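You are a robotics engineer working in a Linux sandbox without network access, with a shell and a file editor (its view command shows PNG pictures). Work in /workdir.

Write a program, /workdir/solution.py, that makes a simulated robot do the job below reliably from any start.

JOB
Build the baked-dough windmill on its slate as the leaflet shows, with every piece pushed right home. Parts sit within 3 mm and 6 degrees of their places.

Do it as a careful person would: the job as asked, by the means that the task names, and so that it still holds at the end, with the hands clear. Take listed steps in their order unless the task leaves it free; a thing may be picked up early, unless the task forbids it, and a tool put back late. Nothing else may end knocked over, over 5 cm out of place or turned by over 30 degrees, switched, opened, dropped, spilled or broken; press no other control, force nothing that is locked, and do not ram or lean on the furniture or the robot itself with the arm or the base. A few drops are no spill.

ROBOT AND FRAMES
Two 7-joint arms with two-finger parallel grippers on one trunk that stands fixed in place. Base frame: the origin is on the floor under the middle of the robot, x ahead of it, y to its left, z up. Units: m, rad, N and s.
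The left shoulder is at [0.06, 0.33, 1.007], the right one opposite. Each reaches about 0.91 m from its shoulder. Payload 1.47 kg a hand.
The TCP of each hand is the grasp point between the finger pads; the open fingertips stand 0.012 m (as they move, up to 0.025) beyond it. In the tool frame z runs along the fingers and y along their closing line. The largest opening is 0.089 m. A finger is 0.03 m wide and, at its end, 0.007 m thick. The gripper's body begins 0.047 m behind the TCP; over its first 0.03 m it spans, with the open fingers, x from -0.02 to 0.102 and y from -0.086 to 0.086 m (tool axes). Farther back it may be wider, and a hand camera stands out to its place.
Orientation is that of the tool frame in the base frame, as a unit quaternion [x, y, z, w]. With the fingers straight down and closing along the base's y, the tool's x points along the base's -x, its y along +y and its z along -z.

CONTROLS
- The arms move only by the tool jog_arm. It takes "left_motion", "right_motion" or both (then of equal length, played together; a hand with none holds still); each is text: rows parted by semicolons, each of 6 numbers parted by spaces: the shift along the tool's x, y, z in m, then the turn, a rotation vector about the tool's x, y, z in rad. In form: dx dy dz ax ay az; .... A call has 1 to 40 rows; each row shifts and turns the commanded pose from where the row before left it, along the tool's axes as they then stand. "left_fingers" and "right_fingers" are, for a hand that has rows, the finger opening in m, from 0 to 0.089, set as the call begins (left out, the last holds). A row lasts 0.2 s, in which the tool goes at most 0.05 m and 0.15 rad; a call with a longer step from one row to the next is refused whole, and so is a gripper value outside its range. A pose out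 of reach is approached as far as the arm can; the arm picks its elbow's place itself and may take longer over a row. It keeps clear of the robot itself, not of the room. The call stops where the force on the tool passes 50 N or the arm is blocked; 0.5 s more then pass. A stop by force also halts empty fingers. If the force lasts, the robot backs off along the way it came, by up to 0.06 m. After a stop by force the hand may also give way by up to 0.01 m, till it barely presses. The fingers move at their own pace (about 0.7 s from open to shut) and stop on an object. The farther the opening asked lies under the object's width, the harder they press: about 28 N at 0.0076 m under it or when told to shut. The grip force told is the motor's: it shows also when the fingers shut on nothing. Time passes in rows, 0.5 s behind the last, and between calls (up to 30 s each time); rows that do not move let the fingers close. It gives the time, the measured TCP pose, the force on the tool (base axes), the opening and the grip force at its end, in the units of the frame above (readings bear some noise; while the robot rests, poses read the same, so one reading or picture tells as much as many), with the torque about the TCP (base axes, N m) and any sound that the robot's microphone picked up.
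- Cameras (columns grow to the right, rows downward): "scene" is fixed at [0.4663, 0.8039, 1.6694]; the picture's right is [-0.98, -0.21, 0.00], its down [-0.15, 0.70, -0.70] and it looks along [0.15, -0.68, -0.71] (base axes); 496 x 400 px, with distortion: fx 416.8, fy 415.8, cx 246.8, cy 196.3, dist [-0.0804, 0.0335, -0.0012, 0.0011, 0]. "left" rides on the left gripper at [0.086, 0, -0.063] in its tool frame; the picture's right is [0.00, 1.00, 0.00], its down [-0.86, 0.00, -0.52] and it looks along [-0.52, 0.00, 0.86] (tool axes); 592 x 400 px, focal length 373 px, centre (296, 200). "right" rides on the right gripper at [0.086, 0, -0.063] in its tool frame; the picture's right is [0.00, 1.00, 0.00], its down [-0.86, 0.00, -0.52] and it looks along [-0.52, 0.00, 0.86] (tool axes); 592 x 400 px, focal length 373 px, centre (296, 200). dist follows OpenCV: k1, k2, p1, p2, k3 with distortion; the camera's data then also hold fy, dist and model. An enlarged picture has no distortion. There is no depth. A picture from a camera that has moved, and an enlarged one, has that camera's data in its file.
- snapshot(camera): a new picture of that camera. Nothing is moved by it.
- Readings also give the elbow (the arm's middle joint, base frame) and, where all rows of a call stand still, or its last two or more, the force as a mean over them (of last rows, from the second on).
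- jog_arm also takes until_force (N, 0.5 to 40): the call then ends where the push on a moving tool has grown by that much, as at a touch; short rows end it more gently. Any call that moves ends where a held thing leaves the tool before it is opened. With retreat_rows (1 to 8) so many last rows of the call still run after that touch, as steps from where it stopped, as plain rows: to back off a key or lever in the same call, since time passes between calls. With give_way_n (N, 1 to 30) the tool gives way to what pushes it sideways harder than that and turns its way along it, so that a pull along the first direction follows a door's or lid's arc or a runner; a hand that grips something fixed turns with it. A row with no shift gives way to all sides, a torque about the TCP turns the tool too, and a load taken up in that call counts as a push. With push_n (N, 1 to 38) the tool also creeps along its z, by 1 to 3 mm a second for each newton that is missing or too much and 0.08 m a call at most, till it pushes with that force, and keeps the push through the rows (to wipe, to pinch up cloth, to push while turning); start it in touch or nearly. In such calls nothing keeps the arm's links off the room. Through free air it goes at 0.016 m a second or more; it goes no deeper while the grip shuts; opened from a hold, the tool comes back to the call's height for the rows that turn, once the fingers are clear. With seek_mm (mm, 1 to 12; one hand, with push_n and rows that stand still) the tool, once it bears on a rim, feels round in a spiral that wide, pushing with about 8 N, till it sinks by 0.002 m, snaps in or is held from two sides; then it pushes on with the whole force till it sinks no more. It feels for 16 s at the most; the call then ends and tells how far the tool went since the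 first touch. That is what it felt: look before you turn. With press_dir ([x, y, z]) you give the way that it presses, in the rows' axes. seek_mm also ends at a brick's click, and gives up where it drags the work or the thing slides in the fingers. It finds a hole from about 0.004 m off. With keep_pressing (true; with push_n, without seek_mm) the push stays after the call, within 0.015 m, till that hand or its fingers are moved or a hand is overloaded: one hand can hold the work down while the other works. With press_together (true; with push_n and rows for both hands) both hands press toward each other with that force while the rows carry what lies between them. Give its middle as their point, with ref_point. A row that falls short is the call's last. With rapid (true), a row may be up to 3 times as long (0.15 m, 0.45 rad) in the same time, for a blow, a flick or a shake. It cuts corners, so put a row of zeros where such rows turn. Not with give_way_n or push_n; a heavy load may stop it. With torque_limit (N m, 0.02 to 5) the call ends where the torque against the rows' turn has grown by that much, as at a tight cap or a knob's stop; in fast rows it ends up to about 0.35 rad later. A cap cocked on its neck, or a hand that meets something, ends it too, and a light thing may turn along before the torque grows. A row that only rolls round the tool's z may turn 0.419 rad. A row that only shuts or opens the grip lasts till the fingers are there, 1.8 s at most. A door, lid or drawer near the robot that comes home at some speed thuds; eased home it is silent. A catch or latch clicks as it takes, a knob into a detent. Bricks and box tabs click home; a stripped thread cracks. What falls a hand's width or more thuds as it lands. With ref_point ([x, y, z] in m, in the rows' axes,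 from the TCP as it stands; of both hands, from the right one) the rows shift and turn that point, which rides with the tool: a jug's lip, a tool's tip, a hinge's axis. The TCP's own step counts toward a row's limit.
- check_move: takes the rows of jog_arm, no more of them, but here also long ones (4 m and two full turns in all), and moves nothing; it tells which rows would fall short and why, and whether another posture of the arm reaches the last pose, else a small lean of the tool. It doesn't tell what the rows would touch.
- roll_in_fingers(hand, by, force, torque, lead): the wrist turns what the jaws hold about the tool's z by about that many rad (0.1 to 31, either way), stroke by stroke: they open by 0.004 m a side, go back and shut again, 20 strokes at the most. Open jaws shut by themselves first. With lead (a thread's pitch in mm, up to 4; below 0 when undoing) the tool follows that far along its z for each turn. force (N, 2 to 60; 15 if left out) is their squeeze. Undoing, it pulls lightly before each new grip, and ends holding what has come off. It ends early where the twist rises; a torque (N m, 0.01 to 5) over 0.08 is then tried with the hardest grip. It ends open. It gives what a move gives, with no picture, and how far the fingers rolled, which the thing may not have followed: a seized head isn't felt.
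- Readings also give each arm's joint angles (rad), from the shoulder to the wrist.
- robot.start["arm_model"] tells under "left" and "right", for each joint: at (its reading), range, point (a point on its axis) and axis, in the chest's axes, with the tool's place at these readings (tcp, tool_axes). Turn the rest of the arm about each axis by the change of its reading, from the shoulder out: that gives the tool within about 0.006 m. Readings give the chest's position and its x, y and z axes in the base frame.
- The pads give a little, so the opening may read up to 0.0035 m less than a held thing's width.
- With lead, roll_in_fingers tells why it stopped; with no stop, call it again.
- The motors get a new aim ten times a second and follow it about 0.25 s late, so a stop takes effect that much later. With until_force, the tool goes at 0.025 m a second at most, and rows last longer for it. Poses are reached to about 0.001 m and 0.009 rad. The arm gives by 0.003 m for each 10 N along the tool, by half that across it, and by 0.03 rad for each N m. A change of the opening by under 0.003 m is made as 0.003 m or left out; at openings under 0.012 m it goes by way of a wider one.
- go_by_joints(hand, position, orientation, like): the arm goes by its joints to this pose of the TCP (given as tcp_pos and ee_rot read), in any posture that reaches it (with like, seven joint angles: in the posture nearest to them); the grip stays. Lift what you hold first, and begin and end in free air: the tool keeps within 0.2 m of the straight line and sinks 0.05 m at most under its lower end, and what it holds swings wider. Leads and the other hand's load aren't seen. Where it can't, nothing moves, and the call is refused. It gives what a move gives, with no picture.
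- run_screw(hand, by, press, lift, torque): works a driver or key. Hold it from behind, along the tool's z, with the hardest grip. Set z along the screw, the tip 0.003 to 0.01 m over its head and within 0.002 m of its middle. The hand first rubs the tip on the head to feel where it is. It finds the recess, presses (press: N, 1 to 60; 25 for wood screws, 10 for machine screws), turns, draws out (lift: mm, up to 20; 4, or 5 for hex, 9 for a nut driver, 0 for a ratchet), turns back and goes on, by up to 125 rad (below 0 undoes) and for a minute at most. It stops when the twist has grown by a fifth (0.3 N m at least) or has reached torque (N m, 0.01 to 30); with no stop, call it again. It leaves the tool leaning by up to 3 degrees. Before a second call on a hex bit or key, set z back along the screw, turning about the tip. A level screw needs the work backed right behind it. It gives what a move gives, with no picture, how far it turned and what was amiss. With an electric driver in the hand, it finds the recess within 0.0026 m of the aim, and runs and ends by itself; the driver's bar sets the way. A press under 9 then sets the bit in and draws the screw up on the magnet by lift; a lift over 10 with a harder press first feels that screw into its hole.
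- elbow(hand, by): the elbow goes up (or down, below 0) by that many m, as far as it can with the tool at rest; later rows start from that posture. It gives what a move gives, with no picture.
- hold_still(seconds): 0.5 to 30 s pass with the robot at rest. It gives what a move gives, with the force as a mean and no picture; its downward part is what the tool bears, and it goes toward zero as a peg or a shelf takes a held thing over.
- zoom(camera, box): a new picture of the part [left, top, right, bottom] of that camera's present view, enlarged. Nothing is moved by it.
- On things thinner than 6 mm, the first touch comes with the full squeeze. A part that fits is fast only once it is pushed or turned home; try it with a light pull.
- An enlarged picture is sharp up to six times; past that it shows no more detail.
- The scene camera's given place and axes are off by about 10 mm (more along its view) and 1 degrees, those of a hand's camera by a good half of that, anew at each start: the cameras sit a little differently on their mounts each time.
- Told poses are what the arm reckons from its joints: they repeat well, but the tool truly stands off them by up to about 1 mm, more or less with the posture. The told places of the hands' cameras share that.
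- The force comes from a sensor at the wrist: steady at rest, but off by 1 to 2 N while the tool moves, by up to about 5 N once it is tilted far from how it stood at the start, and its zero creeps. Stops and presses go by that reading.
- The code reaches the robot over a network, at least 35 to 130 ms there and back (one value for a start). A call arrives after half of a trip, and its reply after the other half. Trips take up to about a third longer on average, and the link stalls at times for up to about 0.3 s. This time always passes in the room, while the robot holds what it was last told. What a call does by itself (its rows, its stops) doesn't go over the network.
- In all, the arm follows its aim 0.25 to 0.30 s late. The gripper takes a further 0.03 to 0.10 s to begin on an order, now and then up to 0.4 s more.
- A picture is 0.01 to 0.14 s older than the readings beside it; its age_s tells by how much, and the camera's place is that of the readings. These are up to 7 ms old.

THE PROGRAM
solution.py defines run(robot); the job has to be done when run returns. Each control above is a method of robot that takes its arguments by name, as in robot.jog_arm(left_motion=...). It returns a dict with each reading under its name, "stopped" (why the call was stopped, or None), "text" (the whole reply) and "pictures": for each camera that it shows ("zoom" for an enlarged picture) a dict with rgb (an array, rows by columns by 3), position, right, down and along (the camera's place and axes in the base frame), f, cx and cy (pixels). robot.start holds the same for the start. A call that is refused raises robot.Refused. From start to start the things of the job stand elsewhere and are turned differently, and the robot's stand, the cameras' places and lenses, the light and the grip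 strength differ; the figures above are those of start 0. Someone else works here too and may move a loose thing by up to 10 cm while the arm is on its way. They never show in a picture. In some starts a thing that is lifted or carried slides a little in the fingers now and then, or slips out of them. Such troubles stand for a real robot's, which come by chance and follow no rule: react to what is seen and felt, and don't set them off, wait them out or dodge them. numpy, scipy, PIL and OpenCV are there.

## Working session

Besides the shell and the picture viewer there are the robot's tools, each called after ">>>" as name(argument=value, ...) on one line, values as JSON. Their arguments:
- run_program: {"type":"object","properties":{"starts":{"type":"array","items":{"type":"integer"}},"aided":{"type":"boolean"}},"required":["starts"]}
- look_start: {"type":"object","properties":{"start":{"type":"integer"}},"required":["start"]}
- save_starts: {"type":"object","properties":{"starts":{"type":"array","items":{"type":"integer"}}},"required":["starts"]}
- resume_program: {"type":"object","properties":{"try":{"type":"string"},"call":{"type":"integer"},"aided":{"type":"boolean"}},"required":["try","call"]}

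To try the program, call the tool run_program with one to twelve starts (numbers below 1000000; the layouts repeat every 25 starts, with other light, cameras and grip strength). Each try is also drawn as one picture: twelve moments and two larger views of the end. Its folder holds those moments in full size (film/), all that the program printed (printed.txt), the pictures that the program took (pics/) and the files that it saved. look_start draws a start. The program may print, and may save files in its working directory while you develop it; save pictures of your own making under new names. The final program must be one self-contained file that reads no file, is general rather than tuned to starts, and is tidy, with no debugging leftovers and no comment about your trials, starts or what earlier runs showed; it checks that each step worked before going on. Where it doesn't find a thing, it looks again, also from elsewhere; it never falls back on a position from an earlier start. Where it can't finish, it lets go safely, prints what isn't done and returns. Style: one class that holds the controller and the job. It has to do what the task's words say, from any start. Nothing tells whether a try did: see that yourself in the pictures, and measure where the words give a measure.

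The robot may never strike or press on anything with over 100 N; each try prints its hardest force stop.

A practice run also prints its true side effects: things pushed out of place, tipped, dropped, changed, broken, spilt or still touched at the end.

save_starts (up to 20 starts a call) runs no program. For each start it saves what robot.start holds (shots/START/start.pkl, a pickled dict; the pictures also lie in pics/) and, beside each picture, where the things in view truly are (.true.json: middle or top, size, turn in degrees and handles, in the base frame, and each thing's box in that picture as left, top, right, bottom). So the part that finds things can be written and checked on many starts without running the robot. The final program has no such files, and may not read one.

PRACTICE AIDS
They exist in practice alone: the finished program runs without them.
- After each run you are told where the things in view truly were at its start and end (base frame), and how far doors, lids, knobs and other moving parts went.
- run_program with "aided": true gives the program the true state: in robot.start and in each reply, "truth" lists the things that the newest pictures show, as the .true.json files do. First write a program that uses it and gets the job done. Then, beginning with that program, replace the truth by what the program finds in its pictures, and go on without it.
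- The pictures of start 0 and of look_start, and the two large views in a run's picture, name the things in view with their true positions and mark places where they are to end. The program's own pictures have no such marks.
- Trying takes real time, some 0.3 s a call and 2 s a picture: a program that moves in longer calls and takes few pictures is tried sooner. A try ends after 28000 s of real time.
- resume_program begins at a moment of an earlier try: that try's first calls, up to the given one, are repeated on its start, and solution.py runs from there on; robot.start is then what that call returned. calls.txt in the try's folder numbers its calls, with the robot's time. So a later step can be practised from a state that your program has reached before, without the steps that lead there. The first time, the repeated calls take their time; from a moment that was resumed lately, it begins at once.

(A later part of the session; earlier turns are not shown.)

View /workdir/runs/033_start258/film.png

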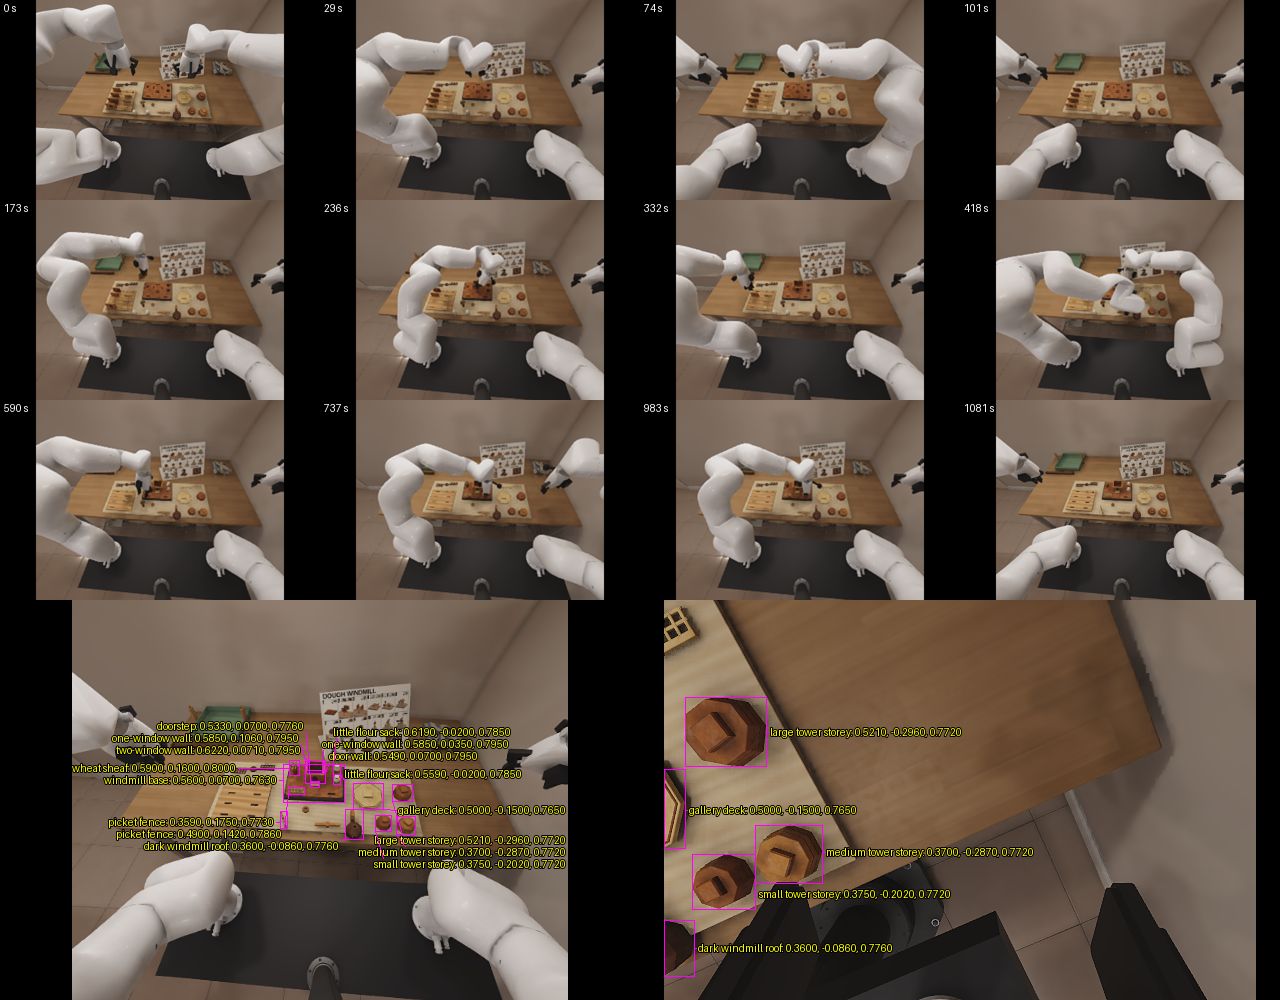

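View /workdir/runs/033_start264/film.png

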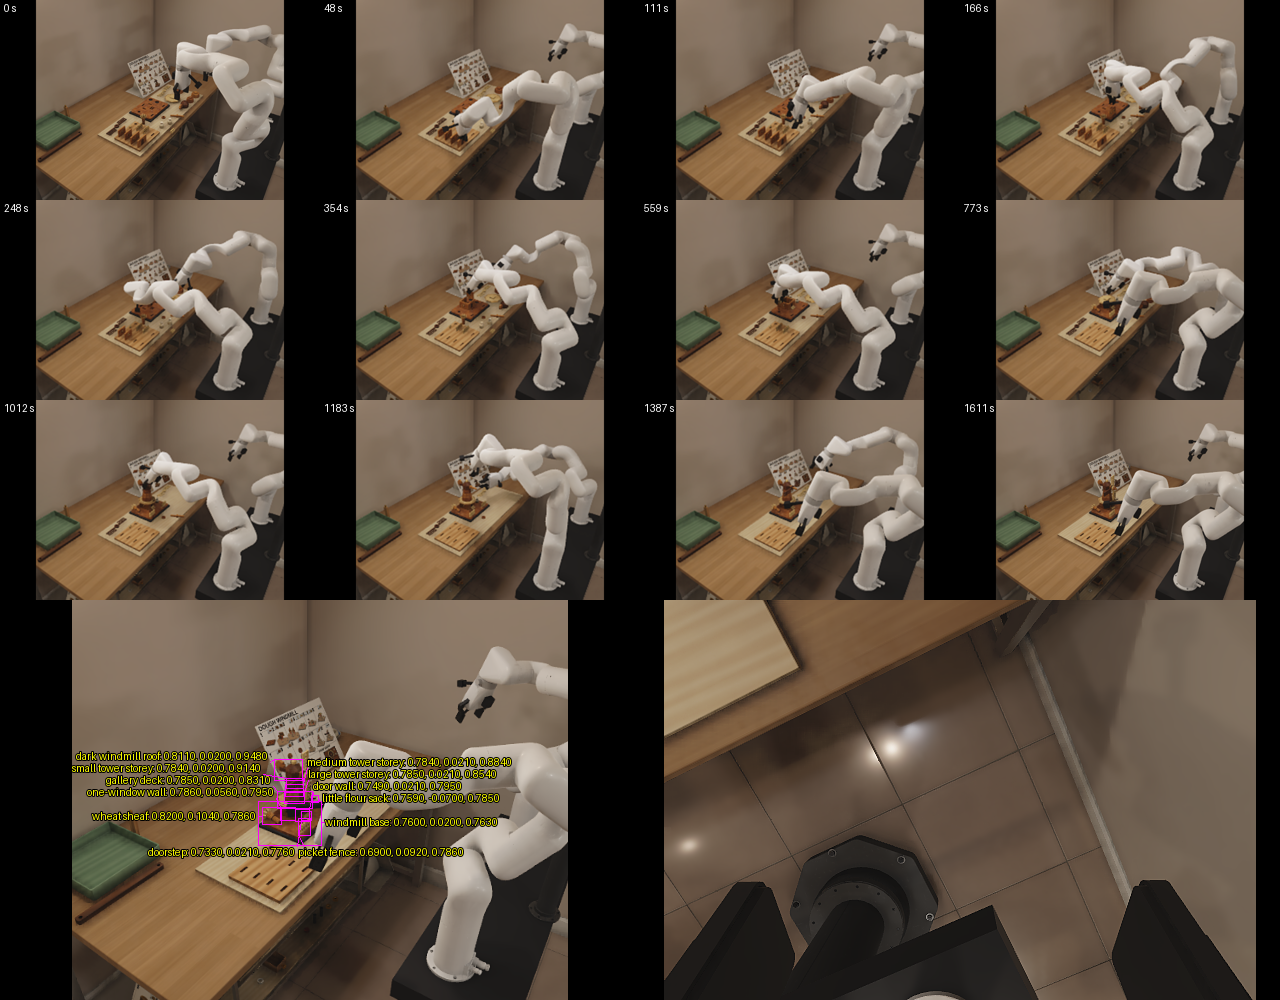

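View /workdir/runs/033_start271/film.png

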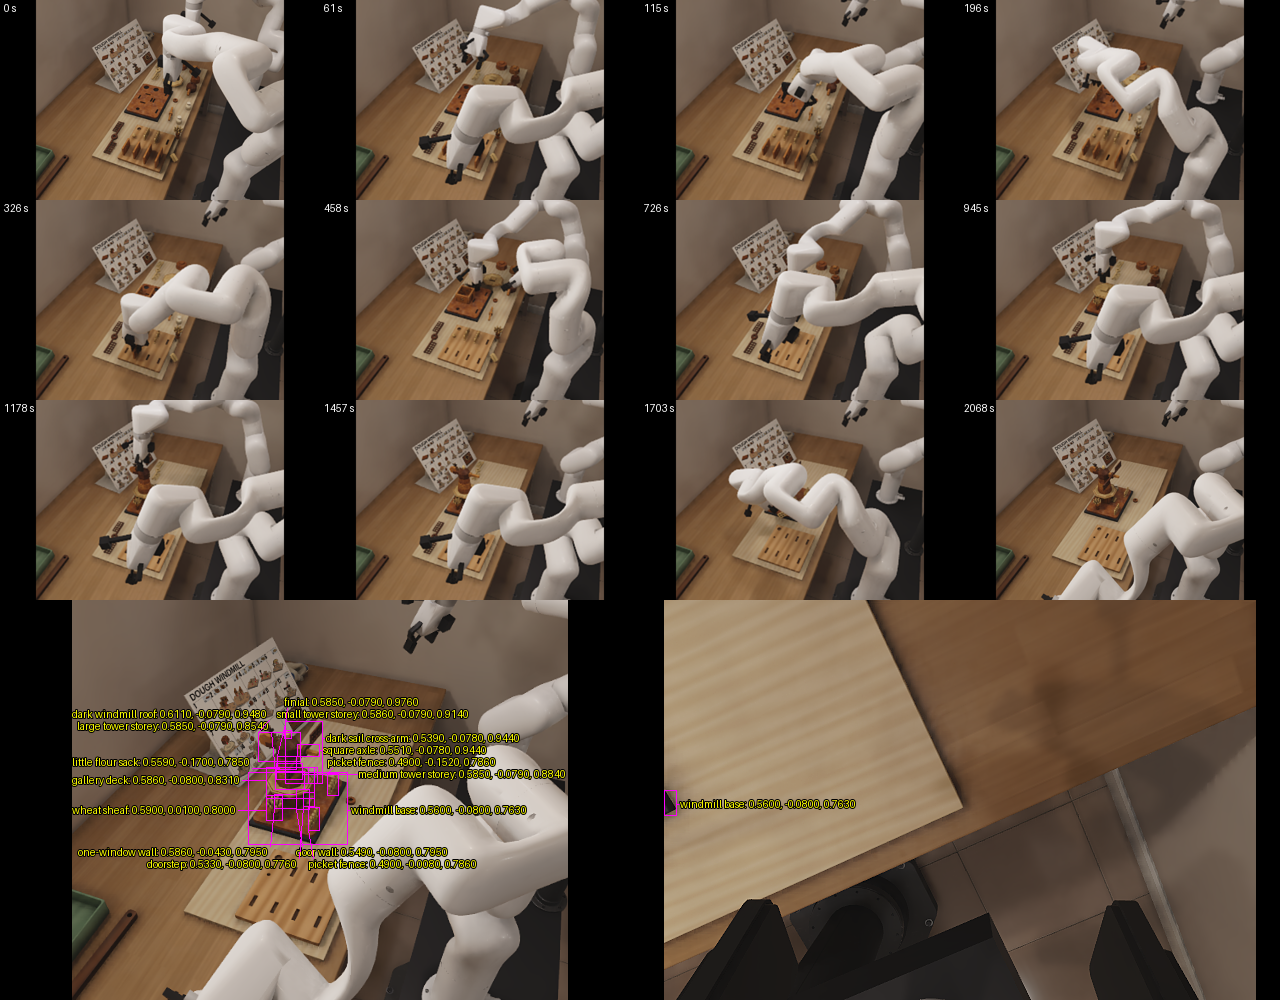

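```bash
cd /workdir && wc -l src/*.py && cat src/g_main.py | sed -n 1,470p
```

```text
   215 src/a_geom.py
    77 src/b_arm.py
   154 src/c_parts.py
   200 src/d_sight.py
   227 src/e_hunt.py
   141 src/f_plan.py
  1129 src/g_main.py
  2143 total


# ---------------------------------------------------------------- the job

HANDS = ('left', 'right')
OTHER = {'left': 'right', 'right': 'left'}
SIDE = {'left': 1, 'right': -1}
PARKED = {hand: pose([0.36, 0.5 * side, 1.08], Z * side * 25 * DEG) @ spin(Y, -20) @ spin(X, 180) for hand, side in SIDE.items()}
ABOVE_ALL = TABLE + 0.1
ELBOW_ROOM = 0.27
HOVER = 18 * MM
LIFT = 30 * MM
TRIES = 10
TIPPING = 0.9  # the level push (N) at the axle that tips the tower
ASTRAY = 2.2 * MM  # a seat on the tower that seems farther aside than this is misjudged
THREADED = 6.5 * MM  # how far a piece has to be on the axle to hang there
UPRIGHT = 1.2 * MM  # how far the top of the tower may stand aside
SWEEP = 0.165  # the radius that the base needs to turn
IN_SLOTS = 66 * MM  # the opening at which the fingers fit the slots of the side walls

# Marks (0 to 1) for how well a shape fits the pictures, from just enough to beyond doubt.
FOUND, SURE, CLEAR, PLAIN = 0.3, 0.42, 0.48, 0.56

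# By how much a pose may be off in a fit: three shifts and three turns.
FLAT = np.array([5 * MM, 5 * MM, 0.25 * MM, 0.003, 0.003, 0.3])
NEARLY = np.array([1.5 * MM, 1.5 * MM, 0.25 * MM, 0.005, 0.005, 0.03])
FREE = np.array([5 * MM, 5 * MM, 2 * MM, 0.2, 0.2, 0.3])
ASTRIDE = np.array([8 * MM, 8 * MM, 4 * MM, 0.08, 0.08, 0.04])
PERCHED = np.array([10 * MM, 10 * MM, 6 * MM, 0.2, 0.2, 0.1])
IN_HAND = np.array([1.5 * MM, 0.4 * MM, 1.5 * MM, 0.008, 0.012, 0.015])
SLID = np.array([7 * MM, 0.5 * MM, 5 * MM, 0.02, 0.15, 0.05])
TWISTED = np.array([1.5 * MM, 0.5 * MM, 1.5 * MM, 0.025, 0.04, 0.04])
MISTOLD = np.array([2.5 * MM, 2.5 * MM, 2 * MM, 0.004, 0.004, 0.007])
SEATED = np.array([MM, MM, 0.3 * MM, 0.003, 0.003, 0.02])
HUNG = np.array([1.5 * MM, 1.5 * MM, 1.5 * MM, 0.015, 0.015, 0.015])
LOOSE = np.array([3 * MM, 3 * MM, 3 * MM, 0.015, 0.015, 0.03])

# The tries at a seat: two shifts aside, and a turn as the way that the piece's rim goes.
DITHER = 0.7 * MM * np.array([0 * X, 1.5 * Z, X - 1.5 * Z, -X, Y, -Y])
PLAINEST_FIRST = ('gallery deck', 'dark sail', 'roof', 'large storey', 'medium storey', 'small storey', 'light sail', 'two-window wall',
                  'door wall', 'one-window wall', 'picket fence', 'wheat sheaf', 'axle', 'hub cap', 'flour sack', 'doorstep', 'finial')


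class Windmill:
    """Drives both arms and builds the mill. A step that goes wrong raises RuntimeError and is tried anew."""

    def __init__(self, robot):
        self.robot, self.now = robot, robot.start
        self.arms = {hand: arm_model(robot.start, hand) for hand in HANDS}
        self.lenses = {hand: SimpleNamespace(mount=np.eye(4), shift=np.zeros(3), dough=USUAL_DOUGH, focal=robot.start['pictures'][hand]['f'])
                       for hand in HANDS}
        self.kit = kit()
        self.base, self.rack, self.board = self.thing('base'), self.thing('rack'), self.thing('board')
        self.pieces = [self.thing(name) for name, *_ in leaflet()]
        self.built, self.reserved, self.jolted = [self.base], np.zeros((0, 2)), False

    def thing(self, name):
        kind = self.kit.get(name)
        return SimpleNamespace(name=name, kind=kind, form=kind and kind.form, frame=None, mark=0, studied=False, doubts=0,
                               hand=None, grasp=None, width=None, seat=None)

    # ------------------------------------------------------------ the room

    def things(self, *but):
        return [t for t in (self.board, self.rack, self.base, *self.pieces) if t.frame is not None and not any(t is b for b in but)]

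    def supports(self):
        return [t for t in (self.board, self.rack, self.base) if t.frame is not None]

    def load(self, hand):
        return next((t for t in self.pieces if t.hand == hand), None)

    def middle(self, thing):
        return apply(thing.frame, thing.form.middle)

    def cloud(self, *but):
        return np.vstack([np.zeros((0, 3))] + [apply(t.frame, t.form.cloud) for t in self.things(*but)])

    def screens(self, *but):
        """What may hide a thing from a camera."""
        return [(t.form, t.frame, -0.7 * MM if t is self.board or t is self.rack or t is self.base else MM) for t in self.things(*but)]

    def ground(self, spots):
        """The height of the table, board, rack or base at spots."""
        heights = np.full(spots.shape[:-1], TABLE)
        for top in self.supports():
            half = top.form.corners.max(axis=0)[:2] - 2 * MM
            over = np.all(np.abs((spots - top.frame[:2, 3]) @ top.frame[:2, :2]) < half, axis=-1)
            heights = np.where(over, np.maximum(heights, top.frame[2, 3]), heights)
        return heights

    def back(self):
        """How far ahead the leaflet's stand may begin."""
        return max([apply(t.frame, t.form.corners)[:, 0].max() for t in self.supports()], default=0.8) + 15 * MM

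    def headroom(self, form, frame):
        """The room that a shape leaves to the ground (counted twice) and to the leaning leaflet."""
        corners = apply(frame, form.corners)
        return min(2 * (corners[:, 2] - self.ground(corners[:, :2])).min(), (self.back() + 0.27 * (corners[:, 2] - TABLE) - corners[:, 0]).min())

    # ------------------------------------------------------------ moving

    def tool(self, hand):
        return pose(self.now[hand + '_tcp_pos'] + self.lenses[hand].shift, Rotation.from_quat(self.now[hand + '_ee_rot']).as_rotvec())

    def angles(self, hand):
        return np.array([self.now[hand + '_joint angles']])

    def opening(self, hand):
        return self.now[hand + '_opening']

    def move(self, hand, path=(), opening=None, rest=2, **options):
        """Leads a hand through poses, one a row; tells whether it got to their end without a stop."""
        poses = [self.tool(hand), *path]
        poses = np.array(poses + poses[-1:] * rest)
        steps = inv(poses[:-1]) @ poses[1:]
        rows = [' '.join(f'{value:.6f}' for value in row) for row in np.column_stack([steps[:, :3, 3], turn_of(steps)])]
        if opening is not None:
            options[hand + '_fingers'] = float(np.clip(opening, 0, 0.089))
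        for first in range(0, len(rows), 40):
            self.now = self.robot.jog_arm(**{hand + '_motion': '; '.join(rows[first:first + 40])}, **options)
            if self.now['stopped']:
                break
        load = self.load(hand)
        if load:
            load.frame = self.tool(hand) @ load.grasp
            if not self.gripping(hand, 1.2):
                load.hand, place = None, self.middle(load)
                load.frame = shifted(load.frame, Z * (self.ground(place[:2]) + 0.01 - place[2]))
                self.lose(load, 'slipped out')
        return not self.now['stopped']

    def glide(self, hand, goal, stride=0.02, **options):
        return self.move(hand, straight(self.tool(hand), goal, stride), **options)

    def gripping(self, hand, force=2):
        return self.now[hand + '_finger_force'] > force

    def room_at(self, hand, tools, opening):
        """For each tool pose in turn: the clearance of the hand with its load, and their lowest point."""
        load, spans = self.load(hand), [round(value / MM) for value in (self.opening(hand), opening or self.opening(hand))]
        cloud = self.cloud(load)
        for tool in tools:
            bodies = [(gripper(max(spans), min(spans)), tool)] + ([(load.form, tool @ load.grasp)] if load else [])
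            yield (min(min(nearness(*body, cloud), self.headroom(*body)) for body in bodies),
                   min(apply(frame, form.corners)[:, 2].min() for form, frame in bodies))

    def apart(self, hand, postures):
        """Which postures keep an arm well away from the other."""
        other = limbs(self.arms[OTHER[hand]], self.angles(OTHER[hand]))[0]
        return length(limbs(self.arms[hand], postures)[:, :, None] - other).min(axis=(1, 2)) > 0.17

    def ways(self, hand, goal, opening):
        """Paths to a pose that keep clear of all things, the shortest first: straight, or up, across and down."""
        arm, ends = self.arms[hand], (self.tool(hand), goal)
        rooms = [room for room, _ in self.room_at(hand, ends, opening)]
        if length((goal - ends[0])[:3, 3]) < 0.08 and length(turn_of(inv(ends[0]) @ goal)) < 0.5:
            if all(room > min(*rooms, 0.02) - 2 * MM for room, _ in self.room_at(hand, straight(*ends, 0.01), opening)):
                yield straight(*ends)
        shifts = np.array([(-back, 0, up) for up in (0, 0.03, 0.06, 0.1, 0.15, 0.2, 0.26) for back in (0, 0.05, 0.12)])
        vias = [shifted(end, shifts) for end in ends]
        reached = [np.flatnonzero(np.isfinite(effort(arm, via)) | (length(shifts) == 0)) for via in vias]

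        @lru_cache(maxsize=None)
        def open_exit(end, index):
            path = straight(ends[end], vias[end][index], 0.012)
            needs = np.minimum(0.02, min(rooms[end], 3 * MM) - MM + 0.25 * length((path - ends[end])[:, :3, 3]))
            found = list(self.room_at(hand, path, opening))
            return all(room > need for (room, _), need in zip(found, needs)) and found[-1][0] > 0.02 and found[-1][1] > ABOVE_ALL

        for first, last in sorted(product(*reached), key=lambda pair: np.abs(shifts[list(pair)]).sum()):
            if open_exit(0, first) and open_exit(1, last):
                across = swing(arm, vias[0][first], vias[1][last])
                fine = np.vstack([straight(a, b, 0.02) for a, b in zip(across, across[1:])] + [across[:1]])
                if all(room > 0.02 and low > ABOVE_ALL - 0.01 for room, low in self.room_at(hand, fine[RANDOM.permutation(len(fine))], opening)):
                    yield np.vstack([straight(ends[0], vias[0][first]), [vias[0][first]], across,
                                     [vias[1][last]], straight(vias[1][last], goal, 0.025)])

    def reach(self, hand, goal, opening=None):
        """Takes a hand to a pose if there is a way; tells whether there was."""
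        for path in islice(self.ways(hand, goal, opening), 8):
            postures = postures_along(self.arms[hand], self.angles(hand), path)
            if postures is not None and self.apart(hand, postures).all():
                if not self.move(hand, path, opening) or length((self.tool(hand) - goal)[:3, 3]) > 0.015:
                    raise RuntimeError(f'the {hand} arm was held up on its way')
                return True
        return False

    def travel(self, hand, goal, opening=None):
        if not self.reach(hand, goal, opening):
            self.park(OTHER[hand])
            self.park(hand)
            if not self.reach(hand, goal, opening):
                raise RuntimeError(f'there is no way for the {hand} hand')

    def drift(self, hand):
        return np.abs(posture(self.arms[hand], self.tool(hand)[None])[0] - self.angles(hand)).max()

    def park(self, hand):
        """Takes a hand out of the way, with its elbow up."""
        goal = PARKED[hand]
        away = length((self.tool(hand) - goal)[:3, 3]) > 0.02
        if away and self.base.frame is not None and self.reach(hand, goal):
            away = False
        elif away and self.tool(hand)[2, 3] < 1:
            self.glide(hand, shifted(self.tool(hand), [-0.03, 0, 1.03 - self.tool(hand)[2, 3]]))
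        if away or self.drift(hand) > 0.2:
            self.now = self.robot.go_by_joints(hand=hand, position=(goal[:3, 3] - self.lenses[hand].shift).tolist(),
                                               like=posture(self.arms[hand], goal[None])[0][0].tolist(),
                                               orientation=Rotation.from_matrix(goal[:3, :3]).as_quat().tolist())

    # ------------------------------------------------------------ looking

    def look(self, hand, target=None, field=0.1):
        """A picture from a hand; with a target, enlarged to about that field (m from top to bottom) around it."""
        lens, whole = self.lenses[hand], np.array([592, 400])
        if target is None:
            picture = self.robot.snapshot(camera=hand)['pictures'][hand]
        else:
            point = apply(inv(self.tool(hand) @ CAMERA @ lens.mount), target)
            half = whole * np.clip(field * lens.focal / point[2] / whole[1], 0.17, 1) / 2
            centre = np.clip(whole / 2 + lens.focal * point[:2] / point[2], half, whole - half)
            picture = self.robot.zoom(camera=hand, box=np.rint([*(centre - half), *(centre + half)]).astype(int).tolist())['pictures']['zoom']
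        view = view_of(picture, hand, self.tool(hand)[:3, 3], self.opening(hand), self.lenses)
        view.screens.append((gripper(*[round(self.opening(OTHER[hand]) / MM)] * 2), self.tool(OTHER[hand]), 2 * MM))
        return view

    def aim(self, hand, points, distance, costs, wrist=None, but=()):
        """Brings a hand's camera to see points, from the cheapest direction that is free; tells whether there was one."""
        arm, target = self.arms[hand], np.mean(points, axis=0)
        ways = np.flatnonzero(costs < 3.5)
        tools = viewpoints(target, SPHERE[ways], distance)
        flat = tools.reshape(-1, 4, 4)
        postures, _ = posture(arm, flat)
        turning = 0.1 * np.abs(postures - self.angles(hand)).sum(axis=1) if wrist is None else 1.5 * np.abs(postures[:, 6] - wrist)
        fit = (apply(flat, gripper(89, 89).corners)[..., 2].min(axis=1) > ABOVE_ALL + 0.005) & self.apart(hand, postures)
        totals = np.where(fit, effort(arm, flat) + turning, np.inf).reshape(len(ways), -1) + costs[ways, None]
        screens = self.screens(*but) + [(gripper(*[round(self.opening(OTHER[hand]) / MM)] * 2), self.tool(OTHER[hand]), 0)]
        for row, way in zip(totals, SPHERE[ways]):
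            if row.min() < totals.min() + 4:
                row += 4 * np.mean(np.any([hides(form, apply(inv(frame), points), apply(inv(frame), target - distance * way), margin)
                                           for form, frame, margin in screens], axis=0))
        order = np.argsort(totals, axis=None)[:min(400, np.isfinite(totals).sum())]
        clear = (tool for tool, (room, _) in zip(flat[order], self.room_at(hand, flat[order], 0.089)) if room > 0.025)
        return any(self.reach(hand, tool, None if self.load(hand) else 0.089) for tool in islice(clear, 0, 40, 8))

    def overview(self, hand, target, heading=0, slant=0, distance=0.33, wrist=0):
        """A list of one picture of a place, or of none where the hand cannot get it in view."""
        return [self.look(hand)] if self.aim(hand, [target], distance, slanting(heading, slant), wrist, self.things()) else []

    def find_base(self):
        """Finds the base in a picture from high up."""
        kind = self.base.kind
        for hand, target in (('left', (0.64, 0.03)), ('right', (0.64, -0.1)), ('left', (0.55, 0.25)), ('right', (0.55, -0.3))):
            self.park(OTHER[hand])
            views = [] if self.load(hand) else self.overview(hand, np.array([*target, TABLE]), distance=0.48)
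            if views:
                spots = spots_within(np.subtract(target, 0.22), np.add(target, 0.22), grain(kind.form)).reshape(-1, 1, 2)
                frames = np.float32(pose(np.insert(spots, 2, TABLE + 0.034, axis=2))) @ np.float32(headings(kind, np.eye(4)))
                mark, frame = search(views, kind, frames.reshape(-1, 4, 4), [8 * MM, 8 * MM, 10 * MM, 0.015, 0.015, 0.1], [])[0]
                if mark > FOUND:
                    return self.base_at(levelled(frame, TABLE + 0.034))
        raise RuntimeError('the base is not to be seen')

    def check_base(self):
        """Takes the place of the base anew, looking far and wide if it is not about where it was."""
        hand = 'right' if self.load('left') else 'left'
        for lost in (False, True):
            if lost:
                self.find_base()
            self.park(OTHER[hand])
            views = [view for heading in (-70, 70) for view in self.overview(hand, self.base.frame[:3, 3], heading, 20)]
            frame, self.base.mark, _ = refine(views, self.base.form, self.base.frame, FLAT, (24, 12, 8, 5, 3, 2), self.screens(self.base))
            if self.base.mark > FOUND:
                return self.base_at(levelled(frame, self.base.frame[2, 3]))
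        raise RuntimeError('the base does not look as it should')

    def base_at(self, frame):
        """Notes a new pose of the base, and takes what is built on it along."""
        for thing in self.built[1:]:
            thing.frame = frame @ inv(self.base.frame) @ thing.frame
        self.base.frame = frame

    def calibrate(self, hand):
        """Finds from the base and the fingers how a camera truly sits and how it shows the dough."""
        start, form, lens = self.base.frame, self.base.form, self.lenses[hand]
        views = [view for wrist in (-1.3, 0, 1.3) for view in self.overview(hand, start[:3, 3], distance=0.31, wrist=wrist)]
        spread = np.concatenate([[8 * MM] * 3, [0.015] * 3, [10 * MM, 10 * MM, 2 * MM, 0.002, 0.002, 0.05],
                                 *[[0.5 * MM] * 3 + [0.001] * 3] * len(views)])

        def placing(numbers):
            back, frame = inv(pose(numbers[:3], numbers[3:6])), nudged(start, start[:3, 3], numbers[6:12])
            slips = numbers[12:].reshape(-1, 2, 3)
            return [back @ inv(view.told @ pose(*slip)) @ frame for view, slip in zip(views, slips)] + [back @ inv(CAMERA)] * len(views)

        numbers, frame = np.zeros(len(spread)), start
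        for reaches, own in (((32, 12, 8, 6), []), ((5, 3, 2), []), ((8, 6, 4, 3), views), ((2, 1.5), views)):
            seen = [sighting(view, form, frame, view.screens) for view in views]
            numbers = adjust(seen + [finger_sighting(view) for view in own], placing, spread, reaches, numbers)
            lens.mount, frame = pose(numbers[:3], numbers[3:6]), nudged(start, start[:3, 3], numbers[6:12])
        self.base.mark = agreement(seen, placing(numbers))[0]
        if len(views) < 2 or self.base.mark < FOUND:
            lens.mount = np.eye(4)
            raise RuntimeError(f'the {hand} camera does not show the base where it should be')
        lens.dough = np.median(np.vstack([rgb[colours == 'brown'] for rgb, colours in (colours_seen(v, form, frame, []) for v in views)]), axis=0)
        if hand == HANDS[0]:
            self.base_at(levelled(frame, start[2, 3]))
        lens.shift = lens.shift + (self.base.frame - frame)[:3, 3]
        views[1].told = shifted(views[1].told, (self.base.frame - frame)[:3, 3])
        return views[1:2]

    def scan(self, hand):
        """Pictures of a hand's half of the board, from above and from aslant."""
        side, views = SIDE[hand], []
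        for back, out, heading, slant in ((0.19, 0.08, 0, 0), (0.1, 0.3, 60, 45), (0, 0.31, 0, 0), (0.18, 0.35, 0, 0), (0.12, 0.27, -70, 45)):
            views += self.overview(hand, self.base.frame[:3, 3] + [-back, out * side, -0.02], heading * side, slant)
        self.park(hand)
        return views

    def first_views(self):
        """Finds the base, calibrates both cameras on it and pictures the board; starts over where that goes wrong."""
        for _ in range(3):
            try:
                for hand in HANDS:
                    self.park(hand)
                self.find_base()
                return [view for hand in HANDS for view in self.calibrate(hand) + self.scan(hand)]
            except (RuntimeError, self.robot.Refused) as trouble:
                print(f'Trying again: {trouble}.')
        raise RuntimeError('finding the base did not work')

    def survey(self):
        """Finds everything."""
        views = self.first_views()
        self.board.form, self.board.frame = find_board(views, self.base.frame[:2, 3], TABLE + 0.012)
        self.arms['right'].rightmost = apply(self.board.frame, self.board.form.corners)[:, 1].min() - ELBOW_ROOM
        self.find_rack(views)
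        self.find_pieces(views)
        for thing in self.pieces:
            with suppress(RuntimeError):
                self.make_sure_of(thing)
        self.tell_apart(*self.pieces[:2])

    def find_rack(self, views):
        kind, spots = self.rack.kind, self.spots(grain(self.rack.form))
        self.rack.frame = None
        spots = spots[np.all([np.isclose(self.ground(spots + 0.08 * way), on_board(spots)) for way in SPHERE[240:260, :2]], axis=0)]
        frames = lying(kind.form, headings(kind, np.eye(4)), spots, on_board)
        self.rack.frame = levelled(search(views, kind, frames, FLAT, self.screens() + [(self.base.form, self.base.frame, MM)])[0][1], TABLE + 0.026)

    def find_pieces(self, views):
        for thing in sorted(self.pieces, key=lambda t: PLAINEST_FIRST.index(t.name)):
            usual = {'doorstep': thing.kind.stances, 'axle': [upright(X)]}.get(thing.name, [np.eye(4)])
            spots = self.spots(grain(thing.form))
            self.hunt(thing, views, usual, spots[self.ground(spots) < self.base.frame[2, 3]])

    def spots(self, step, around=None, within=np.inf):
        """A grid over the board and the table beside it."""
        corners = apply(self.board.frame, self.board.form.corners)[:, :2]
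        spots = spots_within(corners.min(axis=0) - [0.05, 0.1], corners.max(axis=0) + [0.03, 0.1], step).reshape(-1, 2)
        return spots if around is None else spots[length(spots - around[:2]) < within]

    def hunt(self, thing, views, stances, spots):
        """Finds a piece that lies in one of some stances, or stands in the rack, at one of some spots."""
        kind, others = thing.kind, self.screens(thing)
        spots = likely_spots(views, kind.form, spots, self.ground, others)
        racked = np.isclose(self.ground(spots), self.rack.frame[2, 3])
        turns, fits = np.vstack([headings(kind, stance) for stance in stances]), []
        loose = spots if thing.frame is not None else spots[~racked]
        if len(loose):
            fits += search(views, kind, lying(kind.form, turns, loose, self.ground), FREE if len(stances) > 1 else FLAT, others)
        if kind.sunk is not None and racked.any():
            frames = lying(kind.form, headings(kind, np.eye(4)), spots[racked], self.ground)
            frames[:, 2, 3] = self.rack.frame[2, 3] - kind.sunk * MM
            fits += search(views, kind, frames, FLAT, others)
        thing.mark, thing.frame = max(fits, key=lambda fit: fit[0], default=(0, pose([*spots[0], TABLE])))
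        return thing.mark > FOUND

    def hand_for(self, place):
        return 'left' if place[1] > 0 else 'right'

    def study(self, thing, field):
        """Pictures of the place of a piece from three sides."""
        place = self.middle(thing)
        hand, views = self.hand_for(place), []
        self.park(OTHER[hand])
        for heading, slant in ((70, 45), (0, 0), (-70, 45)):
            if self.aim(hand, [place], 0.28, slanting(heading, slant), but=[thing]):
                views.append(self.look(hand, place, field))
        return views

    def tell_apart(self, one, other):
        """Looks two pieces of the same outline in the face, and swaps them if they were taken for each other."""
        margin = 0
        for thing, rival in ((one, other), (other, one)):
            hand, costs = self.hand_for(self.middle(thing)), 4 * np.abs(np.abs(SPHERE @ thing.frame[:3, 1]) - 0.7) + 4 * (SPHERE[:, 2] + 0.7) ** 2
            if self.aim(hand, apply(thing.frame, box(40, 8, (10, 40)) * MM), 0.28, costs, but=[thing]):
                views = [self.look(hand, self.middle(thing), 0.15)]
                own, swapped = (refine(views, t.form, thing.frame, NEARLY, (4, 2), self.screens(thing))[1] for t in (thing, rival))
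                margin += own - swapped
        if margin < 0:
            one.frame, other.frame = other.frame, one.frame

    def seek(self, thing):
        """Finds a piece anew: where it was, then near there, then anywhere but where a close look has not shown it."""
        kind, last, empty = thing.kind, thing.frame, [(0, 0)]
        for within in (0, 0.14, np.inf, np.inf):
            if within:
                views = self.study(thing, 0.32) if within < 1 else self.scan('left') + self.scan('right')
                if within > 1:
                    self.find_rack(views)
                spots = self.spots(grain(kind.form), self.middle(thing), within)
                self.hunt(thing, views, kind.stances, spots[KDTree(empty).query(spots)[0] > 0.015])
            views, place, others = self.study(thing, 0.2), self.middle(thing), self.screens(thing)
            if views:
                frame, mark, _ = refine(views, kind.form, thing.frame, NEARLY, (5, 3, 2, 1.5), others)
                fits = [(mark * colouring(views, kind.form, frame, others) + 0.08, frame)]
                if place[2] > self.base.frame[2, 3] + 0.04:
                    fits.append(search(views, kind, strewn(kind.form, thing.frame, PERCHED, 20000), FREE, others)[0])
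                for stances, bonus in (([np.eye(4)], 0.06), (kind.stances, 0.03), (list(map(upright, directions(60))), 0)):
                    self.hunt(thing, views, stances, self.spots(grain(kind.form) * 0.7, place, 0.025))
                    fits.append((thing.mark + bonus, thing.frame))
                mark, frame = max(fits, key=lambda fit: fit[0])
                tipped = strewn(kind.form, frame, ASTRIDE, 8000)
                thing.mark, thing.frame = max((mark, frame), search(views, kind, tipped, FREE, others)[0], key=lambda fit: fit[0])
                thing.studied = thing.mark > FOUND
                if thing.studied:
                    return
                empty.append(place[:2])
            thing.frame = last
        raise RuntimeError(f'the {thing.name} is not to be seen')

    def make_sure_of(self, thing):
        if thing.mark < SURE and not thing.studied:
            self.seek(thing)

    def settled(self, thing):
        """The pose of a piece; where it nearly rests flat or stands in a hole, made so."""
        kind, frame = thing.kind, thing.frame
        ups = (np.array([np.eye(4), *kind.stances])[:, None] @ kind.alike)[..., 2, :3].reshape(-1, 3) @ frame[:3, :3].T
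        up = ups[ups[:, 2].argmax()]
        frame = nudged(frame, self.middle(thing), np.append(np.zeros(3), turn_of(upright(up))))
        feet = apply(frame, kind.form.feet)
        lifts = [(self.ground(feet[:, :2]) - feet[:, 2]).max()]
        if kind.sunk is not None and frame[2, 2] > 0.999:
            lifts.append(self.ground(frame[:2, 3]) - kind.sunk * MM - frame[2, 3])
        lift = min(lifts, key=abs)
        return shifted(frame, Z * lift) if up[2] > np.cos(6 * DEG) and abs(lift) < 4 * MM else thing.frame

    def spot(self, thing, views):
        """Checks in new pictures that a piece is where it was, and takes its place from them."""
        frame, mark, count = refine(views, thing.form, self.settled(thing), NEARLY, (7, 5, 3, 2), self.screens(thing))
        if count > 30 and mark < (FOUND / 2 if thing.studied else SURE):
            self.lose(thing, 'does not show where it was')
        if mark > FOUND:
            thing.frame = frame

    def lose(self, thing, trouble):
        thing.mark, thing.studied = 0, False
        raise RuntimeError(f'the {thing.name} {trouble}')

    def register(self, views, about, things, leeways, sweep, last=None):
        """Fits the mill, and things that each have some leeway, to pictures from one hand and then from the other.

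        Gives how the mill seems moved to the first hand, the things' poses, marks for the mill and for each thing, the
        pictures with the other hand's place put right, and the fitted numbers, from which a later fit may go on.
        """
        mill = [t for t in self.built if not any(t is thing for thing in things)]
        pivots, sizes, spread = [], [], [MISTOLD, 1.3 * MISTOLD]
        for thing, leeway in zip(things, leeways):
```

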